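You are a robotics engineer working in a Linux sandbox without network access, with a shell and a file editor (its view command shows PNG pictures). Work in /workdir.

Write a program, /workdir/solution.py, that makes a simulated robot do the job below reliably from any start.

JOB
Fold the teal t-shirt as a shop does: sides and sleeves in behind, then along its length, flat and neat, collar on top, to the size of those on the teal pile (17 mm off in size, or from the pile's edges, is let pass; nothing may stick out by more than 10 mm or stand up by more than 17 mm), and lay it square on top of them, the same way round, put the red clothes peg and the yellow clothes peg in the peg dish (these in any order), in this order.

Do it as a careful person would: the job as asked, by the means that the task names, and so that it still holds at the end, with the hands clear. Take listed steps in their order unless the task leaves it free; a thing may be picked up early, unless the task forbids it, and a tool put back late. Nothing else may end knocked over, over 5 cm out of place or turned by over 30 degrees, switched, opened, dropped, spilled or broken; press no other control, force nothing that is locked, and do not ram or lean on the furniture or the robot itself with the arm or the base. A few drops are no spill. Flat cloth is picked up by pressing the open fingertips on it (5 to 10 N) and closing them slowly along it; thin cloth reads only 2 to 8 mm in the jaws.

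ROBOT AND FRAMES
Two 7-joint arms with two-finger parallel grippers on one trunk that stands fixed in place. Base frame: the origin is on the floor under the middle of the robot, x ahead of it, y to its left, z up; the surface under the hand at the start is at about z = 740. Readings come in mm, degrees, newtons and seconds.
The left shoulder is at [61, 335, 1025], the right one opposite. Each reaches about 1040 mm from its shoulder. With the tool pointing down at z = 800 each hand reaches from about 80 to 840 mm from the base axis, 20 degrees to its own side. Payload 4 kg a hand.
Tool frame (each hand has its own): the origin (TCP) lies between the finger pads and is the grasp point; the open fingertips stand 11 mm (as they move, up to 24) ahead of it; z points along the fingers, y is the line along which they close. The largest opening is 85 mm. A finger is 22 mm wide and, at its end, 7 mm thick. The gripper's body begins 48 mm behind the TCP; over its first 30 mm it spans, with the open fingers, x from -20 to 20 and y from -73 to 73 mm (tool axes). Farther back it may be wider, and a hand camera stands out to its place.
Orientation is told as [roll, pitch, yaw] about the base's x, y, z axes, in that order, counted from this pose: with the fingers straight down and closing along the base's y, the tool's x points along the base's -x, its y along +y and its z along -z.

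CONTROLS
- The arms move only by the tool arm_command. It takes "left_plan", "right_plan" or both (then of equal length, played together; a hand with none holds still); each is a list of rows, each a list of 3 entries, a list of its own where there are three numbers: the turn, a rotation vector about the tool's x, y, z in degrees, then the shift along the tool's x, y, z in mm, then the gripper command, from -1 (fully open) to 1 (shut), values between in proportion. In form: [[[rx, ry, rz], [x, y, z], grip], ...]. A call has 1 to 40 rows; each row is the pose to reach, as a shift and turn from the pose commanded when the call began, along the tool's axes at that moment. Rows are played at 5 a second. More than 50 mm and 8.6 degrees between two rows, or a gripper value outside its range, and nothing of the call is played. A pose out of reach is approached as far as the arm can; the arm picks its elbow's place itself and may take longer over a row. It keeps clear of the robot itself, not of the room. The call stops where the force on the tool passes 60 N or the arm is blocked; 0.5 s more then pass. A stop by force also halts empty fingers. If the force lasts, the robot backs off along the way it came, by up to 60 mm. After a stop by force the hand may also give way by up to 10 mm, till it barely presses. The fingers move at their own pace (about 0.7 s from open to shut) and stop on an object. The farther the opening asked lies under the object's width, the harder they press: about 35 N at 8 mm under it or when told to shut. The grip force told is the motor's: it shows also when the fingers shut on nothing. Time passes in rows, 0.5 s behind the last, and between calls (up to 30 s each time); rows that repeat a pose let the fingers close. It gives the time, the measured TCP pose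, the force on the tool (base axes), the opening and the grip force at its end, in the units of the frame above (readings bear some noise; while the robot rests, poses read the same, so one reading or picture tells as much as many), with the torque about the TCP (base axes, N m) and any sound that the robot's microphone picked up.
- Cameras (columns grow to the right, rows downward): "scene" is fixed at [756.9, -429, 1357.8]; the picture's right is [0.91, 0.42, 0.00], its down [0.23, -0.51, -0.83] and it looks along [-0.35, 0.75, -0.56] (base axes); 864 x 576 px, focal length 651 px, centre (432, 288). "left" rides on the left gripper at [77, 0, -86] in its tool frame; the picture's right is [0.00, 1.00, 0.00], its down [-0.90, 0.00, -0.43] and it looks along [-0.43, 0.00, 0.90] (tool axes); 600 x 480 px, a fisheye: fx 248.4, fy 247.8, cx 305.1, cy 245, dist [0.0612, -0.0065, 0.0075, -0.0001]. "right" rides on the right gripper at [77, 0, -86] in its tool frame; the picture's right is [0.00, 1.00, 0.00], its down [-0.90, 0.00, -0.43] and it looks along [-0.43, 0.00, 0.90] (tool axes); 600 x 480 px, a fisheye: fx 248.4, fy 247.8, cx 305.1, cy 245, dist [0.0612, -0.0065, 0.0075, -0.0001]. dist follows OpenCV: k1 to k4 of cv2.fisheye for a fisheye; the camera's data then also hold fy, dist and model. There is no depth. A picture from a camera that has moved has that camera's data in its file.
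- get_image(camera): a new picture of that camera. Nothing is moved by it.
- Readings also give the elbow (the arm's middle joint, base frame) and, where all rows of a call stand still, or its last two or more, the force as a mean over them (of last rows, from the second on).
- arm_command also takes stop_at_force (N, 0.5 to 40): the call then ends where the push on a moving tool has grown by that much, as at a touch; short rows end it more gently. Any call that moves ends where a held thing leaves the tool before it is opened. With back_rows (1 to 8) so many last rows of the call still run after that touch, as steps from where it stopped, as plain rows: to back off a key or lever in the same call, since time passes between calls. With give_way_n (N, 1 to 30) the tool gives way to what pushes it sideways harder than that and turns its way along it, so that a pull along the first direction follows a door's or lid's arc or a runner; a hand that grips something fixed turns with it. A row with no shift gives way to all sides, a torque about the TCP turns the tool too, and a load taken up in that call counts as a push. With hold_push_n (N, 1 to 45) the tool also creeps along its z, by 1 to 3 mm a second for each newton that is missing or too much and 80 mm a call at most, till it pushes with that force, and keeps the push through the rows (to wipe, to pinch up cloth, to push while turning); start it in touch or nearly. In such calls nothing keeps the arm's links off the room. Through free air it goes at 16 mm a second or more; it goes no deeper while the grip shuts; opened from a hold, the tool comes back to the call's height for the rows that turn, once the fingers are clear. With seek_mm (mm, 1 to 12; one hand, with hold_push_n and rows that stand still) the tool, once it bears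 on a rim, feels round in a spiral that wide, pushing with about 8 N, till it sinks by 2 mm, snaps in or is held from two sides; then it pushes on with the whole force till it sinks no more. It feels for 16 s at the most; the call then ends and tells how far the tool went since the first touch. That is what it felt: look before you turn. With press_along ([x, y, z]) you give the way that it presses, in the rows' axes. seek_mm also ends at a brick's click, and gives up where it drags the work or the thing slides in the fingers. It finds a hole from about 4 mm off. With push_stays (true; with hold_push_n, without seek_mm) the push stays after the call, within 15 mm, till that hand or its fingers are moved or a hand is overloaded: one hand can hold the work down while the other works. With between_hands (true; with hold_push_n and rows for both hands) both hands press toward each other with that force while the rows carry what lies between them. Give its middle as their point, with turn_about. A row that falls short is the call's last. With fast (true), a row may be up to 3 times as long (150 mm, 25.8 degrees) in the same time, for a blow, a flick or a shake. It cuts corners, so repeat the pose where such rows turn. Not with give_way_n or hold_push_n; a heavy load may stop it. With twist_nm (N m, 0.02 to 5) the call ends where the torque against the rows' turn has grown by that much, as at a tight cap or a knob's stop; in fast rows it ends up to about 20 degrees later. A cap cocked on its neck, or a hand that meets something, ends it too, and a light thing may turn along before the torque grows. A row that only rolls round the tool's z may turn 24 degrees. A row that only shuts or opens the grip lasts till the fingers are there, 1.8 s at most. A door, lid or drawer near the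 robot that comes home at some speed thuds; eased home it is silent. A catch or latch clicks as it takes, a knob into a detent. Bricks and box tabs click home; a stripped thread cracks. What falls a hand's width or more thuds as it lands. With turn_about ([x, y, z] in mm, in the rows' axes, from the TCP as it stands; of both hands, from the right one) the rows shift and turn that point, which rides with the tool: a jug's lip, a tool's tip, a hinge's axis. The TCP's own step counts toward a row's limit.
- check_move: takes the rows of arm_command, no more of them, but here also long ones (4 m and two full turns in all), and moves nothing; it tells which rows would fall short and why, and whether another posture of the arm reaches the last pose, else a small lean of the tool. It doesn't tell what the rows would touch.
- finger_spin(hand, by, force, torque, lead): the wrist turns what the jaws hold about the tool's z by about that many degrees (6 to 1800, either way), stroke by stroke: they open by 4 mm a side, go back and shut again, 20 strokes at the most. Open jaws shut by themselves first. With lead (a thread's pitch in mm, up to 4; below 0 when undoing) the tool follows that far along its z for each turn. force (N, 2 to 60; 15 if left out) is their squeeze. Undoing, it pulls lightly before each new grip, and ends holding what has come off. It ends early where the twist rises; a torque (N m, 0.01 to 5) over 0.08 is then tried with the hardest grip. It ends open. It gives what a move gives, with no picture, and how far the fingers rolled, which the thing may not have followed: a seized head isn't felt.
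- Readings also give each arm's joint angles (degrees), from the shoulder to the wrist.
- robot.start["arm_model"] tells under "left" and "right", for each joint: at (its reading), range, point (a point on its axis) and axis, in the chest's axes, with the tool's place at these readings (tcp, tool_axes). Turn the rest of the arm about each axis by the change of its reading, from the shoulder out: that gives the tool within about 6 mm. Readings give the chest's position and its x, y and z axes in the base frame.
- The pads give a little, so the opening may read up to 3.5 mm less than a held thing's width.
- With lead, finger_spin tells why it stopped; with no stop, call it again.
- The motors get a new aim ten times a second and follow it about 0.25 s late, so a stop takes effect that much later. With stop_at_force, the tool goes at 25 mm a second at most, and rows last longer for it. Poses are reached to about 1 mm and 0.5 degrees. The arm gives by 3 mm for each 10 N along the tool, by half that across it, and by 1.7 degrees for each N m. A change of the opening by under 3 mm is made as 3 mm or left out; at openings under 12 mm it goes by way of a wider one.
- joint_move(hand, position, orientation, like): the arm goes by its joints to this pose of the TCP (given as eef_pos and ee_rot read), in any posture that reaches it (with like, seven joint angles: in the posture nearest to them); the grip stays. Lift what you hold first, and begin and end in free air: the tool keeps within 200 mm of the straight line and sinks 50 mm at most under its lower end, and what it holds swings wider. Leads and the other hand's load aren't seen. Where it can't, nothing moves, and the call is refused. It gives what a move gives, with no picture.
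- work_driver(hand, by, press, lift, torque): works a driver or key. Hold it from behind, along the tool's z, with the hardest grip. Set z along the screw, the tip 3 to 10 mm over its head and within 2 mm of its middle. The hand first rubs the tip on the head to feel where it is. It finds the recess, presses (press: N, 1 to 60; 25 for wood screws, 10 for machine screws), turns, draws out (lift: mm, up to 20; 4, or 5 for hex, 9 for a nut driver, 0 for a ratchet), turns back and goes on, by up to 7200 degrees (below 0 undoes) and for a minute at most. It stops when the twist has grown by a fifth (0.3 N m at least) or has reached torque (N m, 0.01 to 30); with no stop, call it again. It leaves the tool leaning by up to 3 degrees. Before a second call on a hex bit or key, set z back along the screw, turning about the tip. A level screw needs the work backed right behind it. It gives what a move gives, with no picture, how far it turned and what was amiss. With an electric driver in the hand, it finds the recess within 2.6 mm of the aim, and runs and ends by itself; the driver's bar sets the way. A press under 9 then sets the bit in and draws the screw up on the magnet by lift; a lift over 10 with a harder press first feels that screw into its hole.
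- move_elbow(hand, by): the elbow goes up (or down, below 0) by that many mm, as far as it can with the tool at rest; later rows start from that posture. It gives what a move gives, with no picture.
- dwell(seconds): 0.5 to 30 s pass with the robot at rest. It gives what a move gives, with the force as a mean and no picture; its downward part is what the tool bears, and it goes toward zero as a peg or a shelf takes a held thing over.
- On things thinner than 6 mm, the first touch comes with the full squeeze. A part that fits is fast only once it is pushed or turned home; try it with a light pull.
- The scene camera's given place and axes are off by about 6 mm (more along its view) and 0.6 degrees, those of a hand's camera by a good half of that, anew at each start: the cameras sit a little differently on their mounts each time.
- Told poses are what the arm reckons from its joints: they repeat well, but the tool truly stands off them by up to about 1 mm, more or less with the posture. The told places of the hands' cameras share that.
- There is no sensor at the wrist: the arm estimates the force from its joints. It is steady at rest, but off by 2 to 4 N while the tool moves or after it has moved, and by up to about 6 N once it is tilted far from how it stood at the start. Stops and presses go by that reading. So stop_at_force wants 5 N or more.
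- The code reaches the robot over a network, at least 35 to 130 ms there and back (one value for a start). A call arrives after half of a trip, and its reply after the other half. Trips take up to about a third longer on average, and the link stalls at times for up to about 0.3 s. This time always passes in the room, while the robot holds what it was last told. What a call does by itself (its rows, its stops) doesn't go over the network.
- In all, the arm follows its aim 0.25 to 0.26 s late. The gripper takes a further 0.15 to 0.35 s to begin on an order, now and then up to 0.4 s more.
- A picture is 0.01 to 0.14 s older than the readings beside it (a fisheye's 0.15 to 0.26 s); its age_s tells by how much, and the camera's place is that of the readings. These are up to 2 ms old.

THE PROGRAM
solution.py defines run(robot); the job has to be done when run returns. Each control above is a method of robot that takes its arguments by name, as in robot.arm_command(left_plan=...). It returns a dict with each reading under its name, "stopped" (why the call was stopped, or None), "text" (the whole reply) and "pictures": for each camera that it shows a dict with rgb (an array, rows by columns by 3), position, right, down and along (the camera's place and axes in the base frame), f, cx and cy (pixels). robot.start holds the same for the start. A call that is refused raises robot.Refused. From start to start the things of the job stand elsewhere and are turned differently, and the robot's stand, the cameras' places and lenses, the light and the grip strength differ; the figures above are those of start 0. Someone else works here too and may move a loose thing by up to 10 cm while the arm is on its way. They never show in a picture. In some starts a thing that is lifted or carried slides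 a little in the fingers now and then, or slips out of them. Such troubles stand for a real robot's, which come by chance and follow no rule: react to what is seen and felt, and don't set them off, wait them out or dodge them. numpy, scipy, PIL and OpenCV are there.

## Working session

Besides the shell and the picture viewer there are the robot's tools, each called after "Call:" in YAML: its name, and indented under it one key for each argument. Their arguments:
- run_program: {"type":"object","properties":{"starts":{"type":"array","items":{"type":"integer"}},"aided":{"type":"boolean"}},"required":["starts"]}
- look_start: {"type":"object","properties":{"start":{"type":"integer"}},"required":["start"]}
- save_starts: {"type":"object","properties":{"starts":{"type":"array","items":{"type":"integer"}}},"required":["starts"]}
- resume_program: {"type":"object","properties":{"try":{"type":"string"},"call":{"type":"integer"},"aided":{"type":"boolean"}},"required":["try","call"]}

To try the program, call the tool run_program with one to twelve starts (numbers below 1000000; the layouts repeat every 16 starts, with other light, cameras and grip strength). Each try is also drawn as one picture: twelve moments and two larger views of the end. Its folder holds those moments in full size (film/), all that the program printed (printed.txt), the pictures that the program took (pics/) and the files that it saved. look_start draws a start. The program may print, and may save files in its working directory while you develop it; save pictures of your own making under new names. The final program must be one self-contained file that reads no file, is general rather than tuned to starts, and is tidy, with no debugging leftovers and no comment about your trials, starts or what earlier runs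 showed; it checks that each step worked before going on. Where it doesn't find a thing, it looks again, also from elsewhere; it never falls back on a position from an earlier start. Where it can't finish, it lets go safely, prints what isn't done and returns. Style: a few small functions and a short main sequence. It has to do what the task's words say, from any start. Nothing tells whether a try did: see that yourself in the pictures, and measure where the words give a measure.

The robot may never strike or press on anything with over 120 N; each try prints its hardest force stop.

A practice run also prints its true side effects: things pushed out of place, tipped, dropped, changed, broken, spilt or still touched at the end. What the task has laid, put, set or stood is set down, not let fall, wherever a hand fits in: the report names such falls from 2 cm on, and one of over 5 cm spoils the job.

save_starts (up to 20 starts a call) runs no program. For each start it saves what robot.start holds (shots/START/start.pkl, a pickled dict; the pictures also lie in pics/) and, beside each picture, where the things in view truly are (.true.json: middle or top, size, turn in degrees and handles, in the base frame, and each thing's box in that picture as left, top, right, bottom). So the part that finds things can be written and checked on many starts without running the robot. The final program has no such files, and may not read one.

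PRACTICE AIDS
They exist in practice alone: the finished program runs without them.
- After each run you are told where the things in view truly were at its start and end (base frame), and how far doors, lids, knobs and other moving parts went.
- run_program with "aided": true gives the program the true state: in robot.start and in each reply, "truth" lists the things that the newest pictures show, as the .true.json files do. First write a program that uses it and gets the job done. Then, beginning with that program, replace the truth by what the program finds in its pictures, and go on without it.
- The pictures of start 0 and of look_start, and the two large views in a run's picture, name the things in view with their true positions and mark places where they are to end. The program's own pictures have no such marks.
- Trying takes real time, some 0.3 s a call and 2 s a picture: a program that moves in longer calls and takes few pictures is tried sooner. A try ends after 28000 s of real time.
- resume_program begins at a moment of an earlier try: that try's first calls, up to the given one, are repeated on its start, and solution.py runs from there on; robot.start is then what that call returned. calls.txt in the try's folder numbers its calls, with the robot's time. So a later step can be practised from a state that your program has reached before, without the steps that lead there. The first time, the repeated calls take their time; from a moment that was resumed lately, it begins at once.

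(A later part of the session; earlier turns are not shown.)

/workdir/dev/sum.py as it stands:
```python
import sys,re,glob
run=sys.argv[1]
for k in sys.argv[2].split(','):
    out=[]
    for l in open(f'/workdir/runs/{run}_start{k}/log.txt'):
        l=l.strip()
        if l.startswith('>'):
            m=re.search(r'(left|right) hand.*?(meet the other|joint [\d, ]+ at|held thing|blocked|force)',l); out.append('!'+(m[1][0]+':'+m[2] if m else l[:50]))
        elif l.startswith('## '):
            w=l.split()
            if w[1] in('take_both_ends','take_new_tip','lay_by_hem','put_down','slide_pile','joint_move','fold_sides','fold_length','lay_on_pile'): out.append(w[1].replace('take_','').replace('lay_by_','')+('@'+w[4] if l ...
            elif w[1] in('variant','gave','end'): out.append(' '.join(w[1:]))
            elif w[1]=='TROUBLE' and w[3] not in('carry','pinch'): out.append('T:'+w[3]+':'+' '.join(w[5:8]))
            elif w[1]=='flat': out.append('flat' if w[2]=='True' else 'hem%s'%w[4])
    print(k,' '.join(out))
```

```bash
cd /workdir; ls; ls dev dev/p; wc -l dev/p/*; python dev/sum.py 032 17,19,20,22,24,25,26,27,28,29,30,31 2>&1 | head -80
```

```text
__pycache__
dev
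pics
runs
shots
solution.py
start0
dev:
base.py
build.sh
cam.py
dm.py
dry.py
e1.py
e10.py
e11.py
e12.py
e13.py
e14.py
e15.py
e16.py
e17.py
e18.py
e19.py
e2.py
e20.py
e21.py
e3.py
e4.py
e5.py
e6.py
e7.py
e8.py
e9.py
ed.py
fk.py
hooks.py
layouts.py
lint.py
mk.py
mont.py
p
p_028
pin.py
sc.py
show.py
sum.py
t1.py
t2.py
t3.py
t4.py
t5.py

dev/p:
0head.py
1arms.py
2see.py
3room.py
4cloth.py
5spread.py
6fold.py
7pegs.py
8main.py
   48 dev/p/0head.py
  196 dev/p/1arms.py
  216 dev/p/2see.py
   94 dev/p/3room.py
  124 dev/p/4cloth.py
  106 dev/p/5spread.py
  189 dev/p/6fold.py
   84 dev/p/7pegs.py
   26 dev/p/8main.py
 1083 total
17 !r:force both_ends new_tip hem307 hem@76 hem@86 hem@96 hem405 hem@106 hem412 hem@116 flat fold_sides@126 fold_length@154 slide_pile lay_on_pile@176 put_down slide_pile end 00:47
19 !r:force both_ends new_tip new_tip hem340 hem@83 flat fold_sides@93 fold_length@121 slide_pile lay_on_pile@143 put_down slide_pile end 00:34
20 !r:force both_ends new_tip hem317 hem@88 joint_move hem@99 hem@109 hem413 hem@119 hem414 hem@129 flat fold_sides@141 fold_length@171 T:measure_pack:folded t-shirt is T:fold_and_stack:folded t-shirt is put_down T:pick_peg:red peg could T:put_peg_in_dish:red peg could put_down end 00:42
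22 !r:force both_ends new_tip hem294 hem@72 hem@82 hem@92 hem407 hem@102 flat fold_sides@112 fold_length@140 lay_on_pile@152 put_down !l:force end 00:40
24 !r:force both_ends hem279 hem@63 both_ends new_tip hem331 hem@101 flat fold_sides@111 fold_length@139 T:measure_pack:folded t-shirt is T:fold_and_stack:folded t-shirt is put_down end 00:34
25 !r:force both_ends new_tip new_tip hem319 hem@98 hem@108 hem@118 flat fold_sides@128 fold_length@156 slide_pile lay_on_pile@178 put_down slide_pile end 00:43
26 !r:force both_ends new_tip new_tip hem336 hem@82 hem@92 hem@102 !r:joint 4 at flat fold_sides@112 fold_length@140 slide_pile lay_on_pile@162 put_down slide_pile end 00:38
27 !r:force both_ends new_tip hem301 hem@56 hem@66 hem@76 hem401 hem@86 hem405 hem@96 hem412 hem@106 hem413 both_ends new_tip gave up end 00:41
28 !r:force both_ends new_tip hem328 hem@72 hem@82 hem@92 hem434 hem@102 flat fold_sides@112 fold_length@140 lay_on_pile@152 put_down end 00:41
29 !r:force both_ends new_tip new_tip hem268 hem@84 both_ends new_tip hem318 hem@121 hem@131 hem@141 !r:joint 1 at joint_move hem404 hem@153 gave up end 00:43
30 !r:force both_ends new_tip new_tip hem332 hem@98 hem@108 hem@118 flat fold_sides@128 fold_length@156 slide_pile lay_on_pile@178 put_down slide_pile end 00:44
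31 !r:force both_ends new_tip new_tip hem323 hem@98 hem@108 hem@118 hem404 hem@128 flat fold_sides@138 fold_length@166 T:measure_pack:folded t-shirt is T:fold_and_stack:folded t-shirt is put_down end 00:35
```

```bash
cd /workdir; cat dev/p/0head* dev/p/1arms* dev/p/4cloth*
```

```text
"""Fold the teal t-shirt, lay it on the teal pile, then put the red and the yellow peg in the dish.

Lengths are in mm and angles in degrees, in the robot's base frame.
"""
from collections import namedtuple

import cv2
import numpy as np
from scipy.optimize import least_squares
from scipy.spatial.transform import Rotation

TABLE = 740.0
HANDS = ("left", "right")
SIDE = {"left": 1, "right": -1}


class Trouble(Exception):
    """A step did not work out."""


def unit(heading):
    return np.stack([np.cos(np.radians(heading)), np.sin(np.radians(heading))], -1)


def heading_of(v):
    return np.degrees(np.arctan2(v[1], v[0]))


def wrapped(angle, period=360):
    return (angle + period / 2) % period - period / 2


def size(v):
    return np.linalg.norm(v, axis=-1)


class Frame:
    """A place and a heading on the table; its own coordinates run ahead and to the left."""

    def __init__(self, origin, heading):
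        self.origin, self.heading = np.array(origin, float), heading
        self.ahead, self.left = unit(heading), unit(heading + 90)

    def base(self, points):
        return self.origin + np.asarray(points) @ [self.ahead, self.left]

    def own(self, points):
        return (np.asarray(points) - self.origin) @ np.transpose([self.ahead, self.left])


# ---------------------------------------------------------------- moving the arms

# A hand's pose: the point held at the fingertips, the yaw, the lean of the fingers toward x and y,
# the opening, and where that point lies across the fingers' width.
PLACE, ATTITUDE, LEAN = slice(0, 3), slice(3, 6), slice(4, 6)
Z, YAW, GAP, EDGE = 2, 3, 6, 7
DOWN = np.diag([-1.0, 1.0, -1.0])
SHOULDER = {hand: np.array([60.0, 333.0 * SIDE[hand], 1025.0]) for hand in HANDS}
REST = {hand: np.array([440.0, 480.0 * SIDE[hand], 1020.0]) for hand in HANDS}
REST_JOINTS = [-21, 15, 0, 95, 0, 70, 21]
UPPER_ARM, FOREARM, WRIST_TO_TIP = 421.0, 314.0, 333.0
# Balls that enclose a hand and its camera: back from the fingertips, toward the camera, radius.
HAND_BALLS = np.array([[55, 0, 22], [115, 0, 48], [190, 0, 48], [260, 0, 48], [333, 0, 52], [112, 85, 30], [190, 75, 30]])
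RADII = np.r_[HAND_BALLS[:, 2], 50, 50, 55]
LEANS = np.array([(x, y) for x in range(-84, 85, 6) for y in range(-84, 85, 6)], float)


def tool_axes(attitude):
    yaw, x, y = np.transpose(attitude)
    lean = Rotation.from_rotvec(np.stack([y, -x, 0 * x], -1), degrees=True)
    return (lean * Rotation.from_rotvec(np.stack([0 * x, 0 * x, yaw], -1), degrees=True)).as_matrix() @ DOWN


def attitude_of(axes, yaw_near):
    lean = unit(heading_of(axes[:, 2])) * np.degrees(np.arccos(np.clip(-axes[2, 2], -1, 1)))
    flat = Rotation.from_rotvec([-lean[1], lean[0], 0], degrees=True).as_matrix() @ axes @ DOWN
    return np.r_[yaw_near + wrapped(heading_of(flat[:, 0]) - yaw_near), lean]


def tcp_of(pose):
    fingertips = np.sqrt(57.5 ** 2 - (pose[GAP] / 2 - 5.5) ** 2) - 33
    return pose[PLACE] - tool_axes(pose[ATTITUDE]) @ [pose[EDGE], 0, fingertips]


def bearing(hand, place):
    return heading_of(np.asarray(place)[:2] - SHOULDER[hand][:2])


def arm_shapes(hand, place, attitudes):
    """For each attitude: the balls that enclose the arm, and by how much it is beyond its joints' easy range."""
    axes = tool_axes(attitudes)
    balls = place - axes[:, None, :, 2] * HAND_BALLS[:, :1] + axes[:, None, :, 0] * HAND_BALLS[:, 1:2]
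    wrist = place - axes[:, :, 2] * WRIST_TO_TIP
    span = size(wrist - SHOULDER[hand])[:, None]
    along = (wrist - SHOULDER[hand]) / span
    up = [0, 0, 1] - along * along[:, 2:]
    bend = np.arccos(np.clip((span ** 2 + FOREARM ** 2 - UPPER_ARM ** 2) / (2 * span * FOREARM), -1, 1))
    up /= size(up)[:, None]
    forearm, under = np.cos(bend) * along - np.sin(bend) * up, -np.sin(bend) * along - np.cos(bend) * up
    wrist_bend, wrist_droop = (np.degrees(np.arccos(np.clip((way * axes[:, :, 2]).sum(1), -1, 1))) for way in (forearm, under))
    strain = np.max([0 * wrist_bend, span[:, 0] - 706, 300 - span[:, 0], 3 * (wrist_bend - 106), 2 * (wrist_droop - 76)], 0)
    arm = wrist[:, None] - forearm[:, None] * FOREARM * np.array([[1 / 3], [2 / 3], [1]])
    return np.concatenate([balls, arm], 1), strain


class Arms:
    """Both arms, moved by the points at their fingertips; the hands lean as reach and room demand."""

    def __init__(self, robot):
        self.robot, self.reading, self.pose = robot, robot.start, {}
        self.room, self.camera_offset = None, {hand: np.zeros(3) for hand in HANDS}
        for hand in HANDS:
            roll = SIDE[hand] * self.reading[hand + "_joint angles"][6]
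            self.pose[hand] = np.array([0, 0, 0, 180 - roll + bearing(hand, self.reading[hand + "_eef_pos"]), 0, 0, self.opening(hand), 0])
            self.take_reading(hand)

    def opening(self, hand):
        return min(85.0, self.reading[hand + "_grip_width"])

    def holds(self, hand):
        return self.pose[hand][GAP] == 0 and self.opening(hand) > 0.6

    def take_reading(self, hand):
        pose = self.pose[hand]
        axes = Rotation.from_euler("xyz", self.reading[hand + "_ee_rot"], degrees=True).as_matrix() @ DOWN
        pose[ATTITUDE] = attitude_of(axes, pose[YAW])
        pose[PLACE] += self.reading[hand + "_eef_pos"] - tcp_of(pose)

    def play(self, paths, pace=45, **options):
        """Runs through a list of poses for each hand; False if the arms were stopped or fell short."""
        rows, last = [], {hand: self.pose[hand] for hand in paths}
        for poses in zip(*paths.values()):
            goal = dict(zip(paths, poses))
            steps = max(max(size(tcp_of(goal[h]) - tcp_of(last[h])) / pace, 1,
                            (abs(goal[h][YAW] - last[h][YAW]) + size(goal[h][LEAN] - last[h][LEAN])) / 8.2) for h in paths)
            for t in np.linspace(0, 1, int(np.ceil(steps)) + 1)[1:]:
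                rows.append({h: last[h] + (goal[h] - last[h]) * t for h in paths})
            last = goal
        return all(self.send(rows[i:i + 40], **options) for i in range(0, len(rows), 40))

    def send(self, rows, **options):
        plans = {}
        for hand in rows[0]:
            origin, axes = tcp_of(self.pose[hand]), tool_axes(self.pose[hand][ATTITUDE])
            plans[hand + "_plan"] = [[Rotation.from_matrix(axes.T @ tool_axes(row[hand][ATTITUDE])).as_rotvec(degrees=True).tolist(),
                                      (axes.T @ (tcp_of(row[hand]) - origin)).tolist(),
                                      float(np.clip(1 - row[hand][GAP] / 42.5, -1, 1))] for row in rows]
        self.reading = self.robot.arm_command(**plans, **options)
        arrived = not self.reading["stopped"]
        for hand, pose in rows[-1].items():
            arrived &= size(tcp_of(pose) - self.reading[hand + "_eef_pos"]) < 9 + 0.5 * size(self.reading[hand + "_force"])
        for hand, pose in rows[-1].items():
            if arrived:
                self.pose[hand] = pose.copy()
            else:
                self.pose[hand][YAW] = (self.pose[hand][YAW] + pose[YAW]) / 2
                self.pose[hand][GAP] = max(self.pose[hand][GAP], pose[GAP])
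                self.take_reading(hand)
        return arrived

    def choose(self, places, choices):
        """Picks for each hand the cheapest of its (attitudes, costs) that reaches its place and keeps clear."""
        shapes, costs = {}, {}
        for hand in HANDS:
            attitudes, cost = choices.get(hand, (self.pose[hand][None, ATTITUDE], 0))
            shapes[hand], strain = arm_shapes(hand, places.get(hand, self.pose[hand][PLACE]), attitudes)
            free = self.room.distance(shapes[hand]) if self.room else shapes[hand][..., 2] - TABLE
            costs[hand] = cost + 60 * strain ** 2 + 30 * np.maximum(RADII + 6 - free, 0).max(1) ** 2
        best = {hand: np.argmin(costs[hand]) for hand in HANDS}
        for weight in (0.02, 0.1, 0.5, 3, 3):
            for hand, other in (HANDS, HANDS[::-1]):
                apart = size(shapes[hand][:, :, None] - shapes[other][best[other]]) - RADII[:, None] - RADII
                best[hand] = np.argmin(costs[hand] + weight * np.maximum(95 - apart.min((1, 2)), 0) ** 2)
        return {hand: choices[hand][0][best[hand]] for hand in choices}

    def route(self, ways, attitudes=None, gap=None):
        """Poses along a list of places for each hand, turning evenly toward the wished attitudes."""
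        paths = {hand: [] for hand in ways}
        count = len(next(iter(ways.values())))
        for k in range(count):
            choices = {}
            for hand in ways:
                now = self.pose[hand][ATTITUDE]
                wish = now + (np.array((attitudes or {}).get(hand, [now[0], 0, 0])) - now) * (k + 1) / count
                choices[hand] = (wish + np.c_[0 * LEANS[:, 0], LEANS], size(LEANS) ** 2)
            places = {hand: np.array(ways[hand][k], float) for hand in ways}
            for hand, attitude in self.choose(places, choices).items():
                paths[hand].append(np.r_[places[hand], attitude, self.pose[hand][GAP] if gap is None else gap, self.pose[hand][EDGE]])
        return paths

    def move(self, ways, attitudes=None, gap=None, **options):
        return self.play(self.route(ways, attitudes, gap), **options)

    def travel(self, places, attitudes=None, gap=None):
        """Takes empty hands to their places, high above the things on the table."""
        ways = {}
        for hand, place in places.items():
            start = np.maximum(self.pose[hand][PLACE], [-np.inf, -np.inf, TABLE + 110])
            ways[hand] = np.linspace(start, np.maximum(place, [-np.inf, -np.inf, TABLE + 110]), 4)
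        if not (self.move(ways, attitudes, gap) or self.move({hand: way[-1:] for hand, way in ways.items()}, attitudes, gap)):
            raise Trouble("an arm could not get where it had to")

    def shift(self, hands, steps, **options):
        """Steps of (shift, gap) from where the hands are, without turning them."""
        return self.play({hand: [np.r_[self.pose[hand][PLACE] + shift, self.pose[hand][ATTITUDE], gap, self.pose[hand][EDGE]]
                                 for shift, gap in steps] for hand in hands}, **options)

    def rest(self, *hands):
        """Draws hands back to their own sides, out of the other's way and view."""
        for hand in filter(self.twisted, hands):
            self.untwist(hand)
        places = {hand: REST[hand] for hand in hands if size(REST[hand] - self.pose[hand][PLACE]) > 30}
        if places:
            self.travel(places, {hand: [180, 0, 0] for hand in places})

    def twisted(self, hand):
        """Whether the shoulder or the wrist has turned over, which leaves the joints little range."""
        joints = np.array(self.reading[hand + "_joint angles"])
        return not self.holds(hand) and (np.abs(joints[[0, 2, 4]]).max() > 95 or joints[[1, 5]].min() < 0)

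    def untwist(self, hand):
        if self.pose[hand][Z] < REST[hand][Z] - 30:
            self.move({hand: [np.r_[self.pose[hand][:2], REST[hand][Z]]]})
        try:
            self.reading = self.robot.joint_move(hand=hand, position=REST[hand].tolist(), orientation=[0, 0, 180], like=REST_JOINTS)
        except self.robot.Refused:
            return
        self.pose[hand][YAW] = 180
        self.take_reading(hand)

    def only(self, hand):
        """Clears the way for one hand."""
        self.rest(*(other for other in HANDS if other != hand or self.twisted(hand)))
        return hand

    def look(self, hand, spot, height=350, yaw=180):
        """A picture from above a spot."""
        self.travel({hand: np.r_[spot - unit(yaw - 180) * 100, TABLE + height]}, {hand: [yaw, 0, 0]}, None if self.holds(hand) else 85)
        return self.picture(hand)

    def picture(self, hand):
        picture = dict(self.robot.get_image(camera=hand)["pictures"][hand])
        picture["position"] = picture["position"] + tool_axes(self.pose[hand][ATTITUDE]) @ self.camera_offset[hand]
        return picture


# ---------------------------------------------------------------- handling cloth

def pinch(arms, spots, facing=None, leans=None, firm=0.15, gap=32, floor=TABLE - 1.5):
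    """Presses the fingertips on the cloth and shuts them; they close across the heading that the hand faces."""
    choices = {}
    for hand, spot in spots.items():
        turn, lean = (values.ravel() for values in np.meshgrid(np.arange(-130, 131, 5.0), np.arange(-15, 61, 3.0)))
        heading = bearing(hand, spot) + turn
        lean = unit(heading) * lean[:, None]
        cost = size(lean - (leans or {}).get(hand, 0)) ** 2 + 0.02 * turn ** 2
        choices[hand] = (np.c_[180 + heading, lean], cost + (firm * (heading - facing[hand]) ** 2 if facing else 0))
    attitudes = arms.choose({hand: np.r_[spot, floor + 12] for hand, spot in spots.items()}, choices)
    arms.travel({hand: np.r_[spot, floor + 110] for hand, spot in spots.items()}, attitudes, gap)
    for deeper in (0, 2.5):
        paths = {}
        for hand, spot in spots.items():
            edge = -11 * np.clip(attitudes[hand][1:] @ unit(attitudes[hand][0] - 180) / 15, -1, 1)
            paths[hand] = [np.r_[spot, floor - deeper + above, attitudes[hand], opening, edge]
                           for above, opening in ((30, gap), (10, gap), (2, gap), (0, gap), (0, gap / 2), (0, 0))]
        arms.play(paths)
        spots = {hand: spot for hand, spot in spots.items() if not arms.holds(hand) or arms.opening(hand) > 18}
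        if not spots:
            return
        arms.shift(spots, [((0, 0, 4), gap)])
    raise Trouble("the fingers missed the cloth")


def carry(arms, ways, attitudes=None, **options):
    if not arms.move(ways, attitudes, **options) or not all(map(arms.holds, ways)):
        raise Trouble("the cloth was lost or an arm was stopped")


def release(arms, edges, gap=28):
    """Opens each hand and wipes the pinched-up pleat over, the way in which the cloth's edge lies."""
    arms.shift(edges, [((0, 0, 0), gap)])
    paths = {}
    for hand, way in edges.items():
        closing = unit(heading_of(tool_axes(arms.pose[hand][ATTITUDE])[:, 1]))
        wipe = closing * np.sign(closing @ way)
        paths[hand] = [arms.pose[hand] + np.r_[wipe * by, up, np.zeros(5)] for by, up in ((13, 0), (26, 2), (30, 45), (30, 60))]
    arms.play(paths)


def put_down(arms, room):
    """Lowers whatever the hands still hold onto the free part of the table, and lets go."""
    holding = [hand for hand in HANDS if arms.holds(hand)]
    for hand in HANDS:
        if hand not in holding:
            arms.shift([hand], [((0, 0, 0), 60), ((0, 0, 50), 60)])
    if len(holding) == 1:
        hand = arms.only(holding[0])
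        high = max(arms.pose[hand][Z], TABLE + 150)
        arms.move({hand: [np.r_[arms.pose[hand][:2], high], np.r_[room.centre, high], np.r_[room.centre + [100, 0], TABLE + 40]]})
    elif holding:
        arms.move({hand: [np.r_[arms.pose[hand][:2], TABLE + 30 + 60 * (room.margins(arms.pose[hand][:2]).min() < 30)]] for hand in holding})
    if holding:
        release(arms, dict.fromkeys(holding, np.zeros(2)), 50)


class Hold:
    """One hand, or both with the cloth stretched between them, taken along by their middle."""

    def __init__(self, arms, span=None):
        self.arms, self.hands = arms, [hand for hand in HANDS if arms.holds(hand)]
        left, right = arms.pose[self.hands[0]][:2], arms.pose[self.hands[-1]][:2]
        self.centre, self.span = (left + right) / 2, span or size(left - right)
        self.heading = wrapped(heading_of(left - right) - 90) if len(self.hands) == 2 else 0

    def through(self, stations, heading=None, attitudes=None, **options):
        """Carries the cloth through (middle, z) stations, turning evenly to a heading."""
        heading = self.heading if heading is None else heading
        headings = np.linspace(self.heading, heading, len(stations) + 1)[1:]
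        ways = {hand: [np.r_[centre + unit(h + 90) * SIDE[hand] * self.span / 2, z] for (centre, z), h in zip(stations, headings)]
                for hand in self.hands}
        if attitudes is None:
            middles = {hand: 180 + bearing(hand, ways[hand][-1]) for hand in self.hands}
            attitudes = {hand: [m + np.clip(self.arms.pose[hand][YAW] + heading - self.heading - m, -110, 110), 0, 0] for hand, m in middles.items()}
        carry(self.arms, ways, attitudes, **options)
        self.centre, self.heading = stations[-1][0], heading

    def hoist(self, over, high, attitudes=None):
        """Peels the cloth off the table, so that it ends hanging above `over`."""
        self.through([(self.centre + (over - self.centre) * along, TABLE + (high - TABLE) * up)
                      for along, up in ((0.05, 0.15), (0.3, 0.4), (0.7, 0.7), (1, 1))], attitudes=attitudes)

    def bring(self, spot, high, heading=None, attitudes=None):
        self.through([(place, high) for place in np.linspace(self.centre, spot, 6)[1:]], heading, attitudes)

    def draw_out(self, touch, way, length, run, end=8, heading=None):
        """Touches the hanging cloth down and lays it along `way`; a run longer than the cloth draws it taut."""
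        high = min(run, length)
        stations = [(touch - way * 20, TABLE + length + 30)] * 3 + [(touch, TABLE + length - 5), (touch + way * 12, TABLE + high - 12)]
        stations += [(touch + way * run * t, TABLE + high * (1 - t) + end * t + 16 * np.sin(np.pi * t)) for t in (0.25, 0.5, 0.7, 0.88, 1)]
        self.through(stations, heading, pace=38)

    def let_go(self, way, gap=30):
        release(self.arms, {hand: way + SIDE[hand] * unit(self.heading + 90) for hand in self.hands}, gap)


def fold_over(arms, goals, attitudes=None, rise=0.42, end=8):
    """Carries pinched cloth in an arc to its goal, and lets go there."""
    ways, turns = {}, np.linspace(0, np.pi, 9)[1:, None]
    for hand, goal in goals.items():
        start = arms.pose[hand][:2]
        ways[hand] = np.c_[start + (goal - start) * (1 - np.cos(turns)) / 2, TABLE + end * turns / np.pi + rise * size(goal - start) * np.sin(turns)]
    carry(arms, ways, attitudes or {hand: arms.pose[hand][ATTITUDE] for hand in goals})
    release(arms, dict.fromkeys(goals, goal - start))


def see_shirt(arms, room, spot=None, z=TABLE + 4):
    """A view that shows the whole shirt, and the shirt's outline in it."""
    spot, found = room.centre + [30, 0] if spot is None else spot, None
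    for height in (360, 420, 450):
        view = View(arms.look(arms.only("right"), spot, height), spot, z, 440)
        cloths = [cloth for cloth in view.cloth(room.pile) if middle(cloth)[0] > room.near - 60]
        if cloths:
            found = view, cloths[0]
            unseen = view.inside(cloths[0]) & (cv2.dilate(np.uint8(~view.seen), disc(3)) > 0)
            if not unseen.any() and size(middle(cloths[0]) - spot) < 170:
                break
            spot = (cloths[0].min(0) + cloths[0].max(0)) / 2
    return found or search(arms, "right", lambda view: next(((view, cloth) for cloth in view.cloth(room.pile)), None), z, "the t-shirt")
```

```bash
cd /workdir; cat dev/p/2see* dev/p/3room*
```

```text
# ---------------------------------------------------------------- seeing

FINGERS_IN_PICTURE = np.array([(175, 268), (245, 268), (262, 375), (350, 375), (368, 268), (440, 268), (545, 480), (65, 480)])
PEG_HUES = {"red": (-25, 22), "yellow": (32, 75)}
Pile = namedtuple("Pile", "frame length width top")
Dish = namedtuple("Dish", "centre radius")
DISH_RIM, DISH_FLOOR = TABLE + 42, TABLE + 7
PRINT_BELOW_TOP = 5
# The shirt when flat: the hem's width, its length, and half its outline from the hem to the neck.
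HEM, LENGTH = 317.0, 430.0
HALF_SHIRT = np.array([(0, HEM / 2), (-255, HEM / 2), (-265, 195), (-345, 225), (-400, 125), (-LENGTH, 50)])


def pixels(picture, points):
    x, y, z = ((points - picture["position"]) @ picture[axis] for axis in ("right", "down", "along"))
    off_axis = np.hypot(x, y) + 1e-9
    angle = np.arctan2(off_axis, z)
    scale = angle * np.polyval([*picture["dist"][::-1], 1], angle ** 2) / off_axis
    return np.stack([picture["cx"] + picture["f"] * scale * x, picture["cy"] + picture["fy"] * scale * y], -1)


def disc(radius):
    return cv2.getStructuringElement(cv2.MORPH_ELLIPSE, (2 * radius + 1, 2 * radius + 1))


def area(outline):
    return cv2.contourArea(np.float32(outline))


def middle(outline):
    moments = cv2.moments(np.float32(outline))
    return np.array([moments["m10"], moments["m01"]]) / moments["m00"]


def rectangle(frame, length, width):
    return frame.base(np.array([(1, 1), (-1, 1), (-1, -1), (1, -1)]) * [length / 2, width / 2])


class View:
    """A hand camera's picture, redrawn as a map of the plane at height z, with the table's colour as white."""

    def __init__(self, picture, centre, z=TABLE + 4, half=400, cell=2.0):
        self.eye, self.z, self.cell, self.corner = picture["position"], z, cell, np.asarray(centre) - half
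        steps = np.arange(0, 2 * half, cell)
        spots = pixels(picture, np.stack(np.meshgrid(self.corner[0] + steps, self.corner[1] + steps, [z]), -1)[:, :, 0]).astype(np.float32)
        clear = cv2.circle(np.zeros(picture["rgb"].shape[:2], np.uint8), (int(picture["cx"]), int(picture["cy"])), 285, 1, -1)
        self.seen = cv2.remap(cv2.fillPoly(clear, [FINGERS_IN_PICTURE], 0), spots, None, cv2.INTER_NEAREST) > 0
        rgb = cv2.remap(cv2.GaussianBlur(picture["rgb"], (0, 0), 0.6), spots, None, cv2.INTER_LINEAR).astype(np.float32) + 1
        pale = rgb.min(2)
        self.rgb = rgb / np.median(rgb[self.seen & (pale > 0.75 * np.percentile(pale[self.seen], 95))], 0)
        red, green, blue = self.rgb.transpose(2, 0, 1)
        self.teal = self.seen & (green > 1.24 * red) & (green > 0.85 * blue) & (blue > 1.05 * red)
        self.hue = np.degrees(np.arctan2(0.866 * (green - blue), red - (green + blue) / 2))
        self.orange = self.seen & (red > 1.4 * blue) & (red > 1.2 * green) & (red > 0.2)

    def outlines(self, mask, least=0):
        """The outlines of a mask's blobs in the base frame, the largest first."""
        found = cv2.findContours(mask.astype(np.uint8), cv2.RETR_EXTERNAL, cv2.CHAIN_APPROX_NONE)[0]
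        found = [self.corner + contour[:, 0] * self.cell for contour in found]
        return sorted((outline for outline in found if area(outline) > least), key=area, reverse=True)

    def inside(self, outline):
        cells = np.round((outline - self.corner) / self.cell).astype(np.int32)
        return cv2.fillPoly(np.zeros(self.seen.shape, np.uint8), [cells], 1) > 0

    def moved_to(self, points, z, to):
        """Where points at height z appear on the plane at height `to`."""
        return self.eye[:2] + (points - self.eye[:2]) * (self.eye[2] - to) / (self.eye[2] - z)

    def cloth(self, pile=None):
        """The outlines of teal things, without the pile if that is given."""
        mask = cv2.morphologyEx(self.teal.astype(np.uint8), cv2.MORPH_CLOSE, disc(1))
        if pile:
            corners = rectangle(pile.frame, pile.length + 22, pile.width + 22)
            corners = np.r_[self.moved_to(corners, TABLE, self.z), self.moved_to(corners, pile.top, self.z)]
            mask[self.inside(cv2.convexHull(np.float32(corners))[:, 0])] = 0
        return self.outlines(cv2.morphologyEx(mask, cv2.MORPH_OPEN, disc(1)), 8000)

    def print_on(self, cloth):
        """The outline of the orange print on a piece of cloth, if it shows."""
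        pale = (self.inside(cloth) & ~self.teal & (self.rgb[..., 0] > 0.45)).astype(np.uint8)
        for outline in self.outlines(cv2.morphologyEx(pale, cv2.MORPH_OPEN, disc(int(6 / self.cell))), 300):
            red, _, blue = np.median(self.rgb[self.inside(outline)], 0)
            if red > 1.2 * blue:
                return outline

    def lettering_on(self, cloth):
        """Whether the line of lettering, which is wider than the print, shows on a piece of cloth."""
        pale = (cv2.erode(np.uint8(self.inside(cloth)), disc(int(12 / self.cell))) > 0) & ~self.teal & (self.rgb[..., 0] > 0.5)
        return pale.sum() > 20 and max(cv2.minAreaRect(np.float32(np.argwhere(pale)))[1]) * self.cell > 95

    def table(self):
        """The table's near edge (x) and its left edge (y)."""
        pale = (self.rgb.min(2) > 0.58) & (self.rgb.min(2) > 0.75 * self.rgb.max(2)) & self.seen
        top = self.inside(self.outlines(cv2.morphologyEx(pale.astype(np.uint8), cv2.MORPH_OPEN, disc(6)))[0])
        near = int(np.percentile(top.argmax(1)[top.any(1)], 35))
        left = np.percentile(len(top) - top[::-1, near + 10:near + 130].argmax(0), 50)
        return tuple(self.corner + np.array([near, left]) * self.cell)

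    def dish(self):
        for outline in self.outlines(cv2.morphologyEx(self.orange.astype(np.uint8), cv2.MORPH_OPEN, disc(5)), 9000):
            centre, radius = cv2.minEnclosingCircle(np.float32(outline))
            if radius < 100 and area(outline) > 0.8 * np.pi * radius ** 2:
                return Dish(np.array(centre), radius)

    def peg_in(self, dish, colour):
        """Whether something redder, or yellower, than the dish itself lies in it."""
        within = self.inside(dish.centre + unit(np.arange(0, 360, 10)) * 0.85 * dish.radius)
        off = self.hue - np.median(self.hue[within])
        differs = within & (off < -7 if colour == "red" else off > 14)
        return cv2.morphologyEx(np.uint8(differs), cv2.MORPH_OPEN, disc(1)).sum() * self.cell ** 2 > 130

    def pegs(self, colour):
        """The frames of the pegs of that colour that lie on the bare table."""
        red, _, blue = self.rgb.transpose(2, 0, 1)
        tint = (red - blue) / red
        tint -= cv2.medianBlur(np.uint8(np.clip(tint, -0.5, 0.5) * 200 + 100), 2 * int(35 / self.cell) + 1) / 200 - 0.5
        low, high = PEG_HUES[colour]
        mask = (self.seen & (tint > 0.13) & (red > 0.2) & (self.hue > low) & (self.hue < high)).astype(np.uint8)
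        found = []
        for outline in self.outlines(cv2.morphologyEx(mask, cv2.MORPH_CLOSE, disc(int(6 / self.cell))), 350):
            centre, sides, _ = cv2.minAreaRect(np.float32(outline))
            around = self.inside(centre + (outline - centre) * 2) & ~self.inside(centre + (outline - centre) * 1.6) & self.seen
            if 50 < max(sides) < 100 and min(sides) < 42 and around.any() and np.median(self.rgb[around].min(1)) > 0.55:
                moments = cv2.moments(np.float32(outline))
                heading = np.degrees(np.arctan2(2 * moments["mu11"], moments["mu20"] - moments["mu02"])) / 2
                own = Frame(middle(outline), heading).own(outline)
                found.append(Frame(middle(outline) + unit(heading) * (own[:, 0].max() + own[:, 0].min()) / 2, heading))
        return found


def crowding(values):
    """Where values crowd most, and how much they crowd."""
    counts, edges = np.histogram(values, np.arange(-600, 600.5))
    counts = cv2.GaussianBlur(counts.astype(float), (0, 0), 2.0).ravel()
    return edges[counts.argmax()] + 0.5, (counts ** 2).sum()


def squared_up(outline, centre, heading, spread=40):
    """The frame in which an outline's straight edges run ahead and across; its origin stays at centre."""
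    frames = [Frame(centre, heading + turn) for turn in np.arange(-spread, spread, 0.5)]
    return max(frames, key=lambda frame: sum(crowding(values)[1] for values in frame.own(outline).T))


def pile_in(view, top):
    """The pile in a view drawn at the height of its top: a rectangle with the print nearer to the collar than the lettering."""
    for cloth in view.cloth():
        mark = view.print_on(cloth)
        if mark is None or area(mark) < 1500:
            continue
        centre = middle(mark)
        lettering = view.inside(cloth) & (view.rgb.min(2) > 0.55) & ~view.inside(centre + (mark - centre) * 1.25)
        lettering &= cv2.erode(view.inside(cloth).astype(np.uint8), disc(int(10 / view.cell))) > 0
        if lettering.any():
            away = centre - view.corner - np.argwhere(lettering)[:, ::-1].mean(0) * view.cell
            frame = squared_up(cloth[size(cloth - centre) < 180], centre, heading_of(away), 25)
            ahead, left = frame.own(cloth).T
            rear, right, left_edge = (crowding(values)[0] for values in (ahead[ahead < 0], left[left < 0], left[left > 0]))
            front = ahead[np.abs(left) < 75].max()
            return Pile(Frame(frame.base([(front + rear) / 2, (right + left_edge) / 2]), frame.heading), front - rear, left_edge - right, top)


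def inward(outline, reach=45):
    """For each point of an outline: the way into the cloth, and how far the point juts out."""
    steps = int(reach / size(np.diff(outline, axis=0)).mean())
    before, after = np.roll(outline, steps, 0), np.roll(outline, -steps, 0)
    normal = (after - before)[:, ::-1] * [-1, 1] * np.sign(cv2.contourArea(np.float32(outline), oriented=True))
    normal /= size(normal)[:, None] + 1e-9
    return normal, (((before + after) / 2 - outline) * normal).sum(1)


def tip_of(outline, score):
    """A spot to pinch, just inside the jutting point of the outline that scores best."""
    normal, jut = inward(outline)
    best = np.argmax(score + jut)
    return outline[best] + normal[best] * 17


def edges_between(own, near, far):
    """The right and the left limit of an outline (in its own frame) between two stations."""
    across = own[(own[:, 0] >= near) & (own[:, 0] <= far), 1]
    return np.array([across.min(), across.max()]) if len(across) else np.zeros(2)


def edges_at(own, stations):
    return np.array([edges_between(own, a - 8, a + 8) for a in stations])


def centred(frame, stations, edges):
    """The frame moved onto the line that runs midway between these edges."""
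    slope, offset = np.polyfit(stations, edges.mean(1), 1)
    return Frame(frame.base([0, offset]), frame.heading + np.degrees(slope))


def corner_of(own, side):
    """A spot to pinch in the far left (1) or far right (-1) corner of an outline."""
    return own[np.argmax(own @ [1, side])] - [14, side * 13]


def find_hem(outline, toward=None):
    """The hem, a straight edge between two parallel sides: a frame in its middle that looks outward."""
    best, least = None, 6.5
    for heading in np.arange(0, 360, 1.5) if toward is None else toward + np.arange(-30, 30, 1.5):
        frame = Frame(middle(outline), heading)
        own = frame.own(outline)
        end = np.median(own[own[:, 0] > own[:, 0].max() - 25, 0])
        right, left = np.median(edges_at(own, end - np.arange(30, 140, 20)), 0)
        if end > 70 and abs(left - right - HEM) < 26:
            model = [(end - a, b) for a in range(30, 140, 10) for b in (right, left)] + [(end, b) for b in np.linspace(right + 30, left - 30, 20)]
            misses = size(np.array(model)[:, None] - own).min(1)
            miss = misses.mean() + 0.08 * abs(left - right - HEM)
            if miss < least and misses.max() < 24:
                best, least = Frame(frame.base([end, (left + right) / 2]), heading), miss
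    return best


# ---------------------------------------------------------------- the table and what stands on it

class Room:
    """The table's edges, the pile, the dish, and the best place between them for the flat shirt."""

    def __init__(self, near, left, pile, dish):
        self.near, self.left, self.pile, self.dish = near, left, pile, dish
        self.front = max(near + 30, 320)
        shirt = np.linspace(HALF_SHIRT[:-1], HALF_SHIRT[1:], 8).reshape(-1, 2)
        shirt = np.concatenate([shirt * [1, across] for across in np.linspace(-1, 1, 9)])
        frames = [Frame([self.front, y] + unit(turn) * LENGTH, turn)
                  for y in np.arange(pile.frame.origin[1], dish.centre[1], 5) for turn in (-10, -5, 0, 5, 10)]
        self.hem = max(frames, key=lambda f: min(self.margins(f.base(shirt)).min(), 55) - 0.04 * abs(f.origin[1]) - 0.7 * abs(f.heading))
        self.centre = self.hem.base([-LENGTH / 2, 0])
        self.side = 1 if self.centre[1] > 0 else -1

    def margins(self, points):
        """How far points lie beside the pile and beside the dish."""
        beyond = np.abs(self.pile.frame.own(points)) - [self.pile.length / 2 + 8, self.pile.width / 2 + 8]
        return np.array([size(np.maximum(beyond, 0)) + np.minimum(beyond.max(-1), 0), size(points - self.dish.centre) - self.dish.radius])

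    def distance(self, points):
        beside, z = np.maximum(self.margins(points[..., :2]), 0), points[..., 2]
        above = np.maximum([z - self.pile.top, z - DISH_RIM], 0)
        return np.minimum(np.hypot(beside, above).min(0), z - TABLE)


def search(arms, hand, find, z, what, first=None):
    """Looks from one place after another until `find` sees something in the view."""
    arms.only(hand)
    spots = [(560, 220), (480, 420), (720, 220), (560, -50), (420, 100), (700, 420)]
    for spot in ([] if first is None else [first]) + [np.array([x, y * SIDE[hand] - 150 * (hand == "right")], float) for x, y in spots]:
        found = find(View(arms.look(hand, spot, 390), spot, z, 450))
        if found:
            return found
    raise Trouble(f"{what} could not be found")


def find_pile(arms, top, near):
    pile = search(arms, "right", lambda view: pile_in(view, top), top, "the pile", near)
    for _ in range(3):
        spot = pile.frame.origin
        pile = pile_in(View(arms.look("right", spot, 340), spot, top - 13, 200, 1.0), top) or pile
        if size(pile.frame.origin - spot) < 25:
            break
    return pile


def feel_top(arms, spot, top):
    """The height at which the right hand's fingertips meet what was seen at about that height."""
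    arms.travel({"right": np.r_[spot, top + 70]}, gap=30)
    arms.shift(["right"], [((0, 0, top + 30 - arms.pose["right"][Z]), 30)])
    touched = not arms.shift(["right"], [((0, 0, -55), 30)], stop_at_force=9)
    felt = arms.pose["right"][Z]
    arms.shift(["right"], [((0, 0, 50), 30)])
    return felt if touched and abs(felt - top) < 22 else top


def measure_pile(arms):
    """Sights the pile's print from three sides and feels its height, which also tells how the right camera sits on its hand."""
    rough = search(arms, "right", lambda view: pile_in(view, TABLE + 60), TABLE + 60, "the pile")
    spot, sights = rough.frame.origin, []
    for turn, aside in ((80, (0, -70)), (0, (-30, 110)), (-80, (0, -70))):
        view = View(arms.look("right", spot + aside, 340, 180 + bearing("right", spot) + turn), spot, rough.top, 150, 1.0)
        mark = view.print_on(rectangle(rough.frame, rough.length, rough.width))
        if mark is not None:
            sights.append((view, middle(mark), tool_axes(arms.pose["right"][ATTITUDE])[:2, :2]))

    def misfit(guess):
        misses = [view.moved_to(seen, view.z, guess[2]) + axes @ guess[3:] - guess[:2] for view, seen, axes in sights]
        return np.r_[np.ravel(misses), 0.02 * (guess[:3] - [*spot, rough.top]), 0.1 * guess[3:]]

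    fit = least_squares(misfit, [*spot, rough.top, 0, 0]).x
    top = feel_top(arms, fit[:2], fit[2] + PRINT_BELOW_TOP)
    arms.camera_offset["right"] = np.r_[fit[3:], fit[2] + PRINT_BELOW_TOP - top]
    return find_pile(arms, top, fit[:2])


def find_dish(arms, near=None):
    if near is not None:
        dish = View(arms.look(arms.only("left"), near, 130), near, DISH_RIM, 200, 1.0).dish()
        if dish:
            return dish
    return search(arms, "left", View.dish, DISH_RIM, "the dish", near)


def survey(arms):
    arms.rest(*HANDS)
    pile = measure_pile(arms)
    near, left = search(arms, "left", View.table, TABLE, "the table")
    arms.room = Room(near, left, pile, find_dish(arms))
    return arms.room
```

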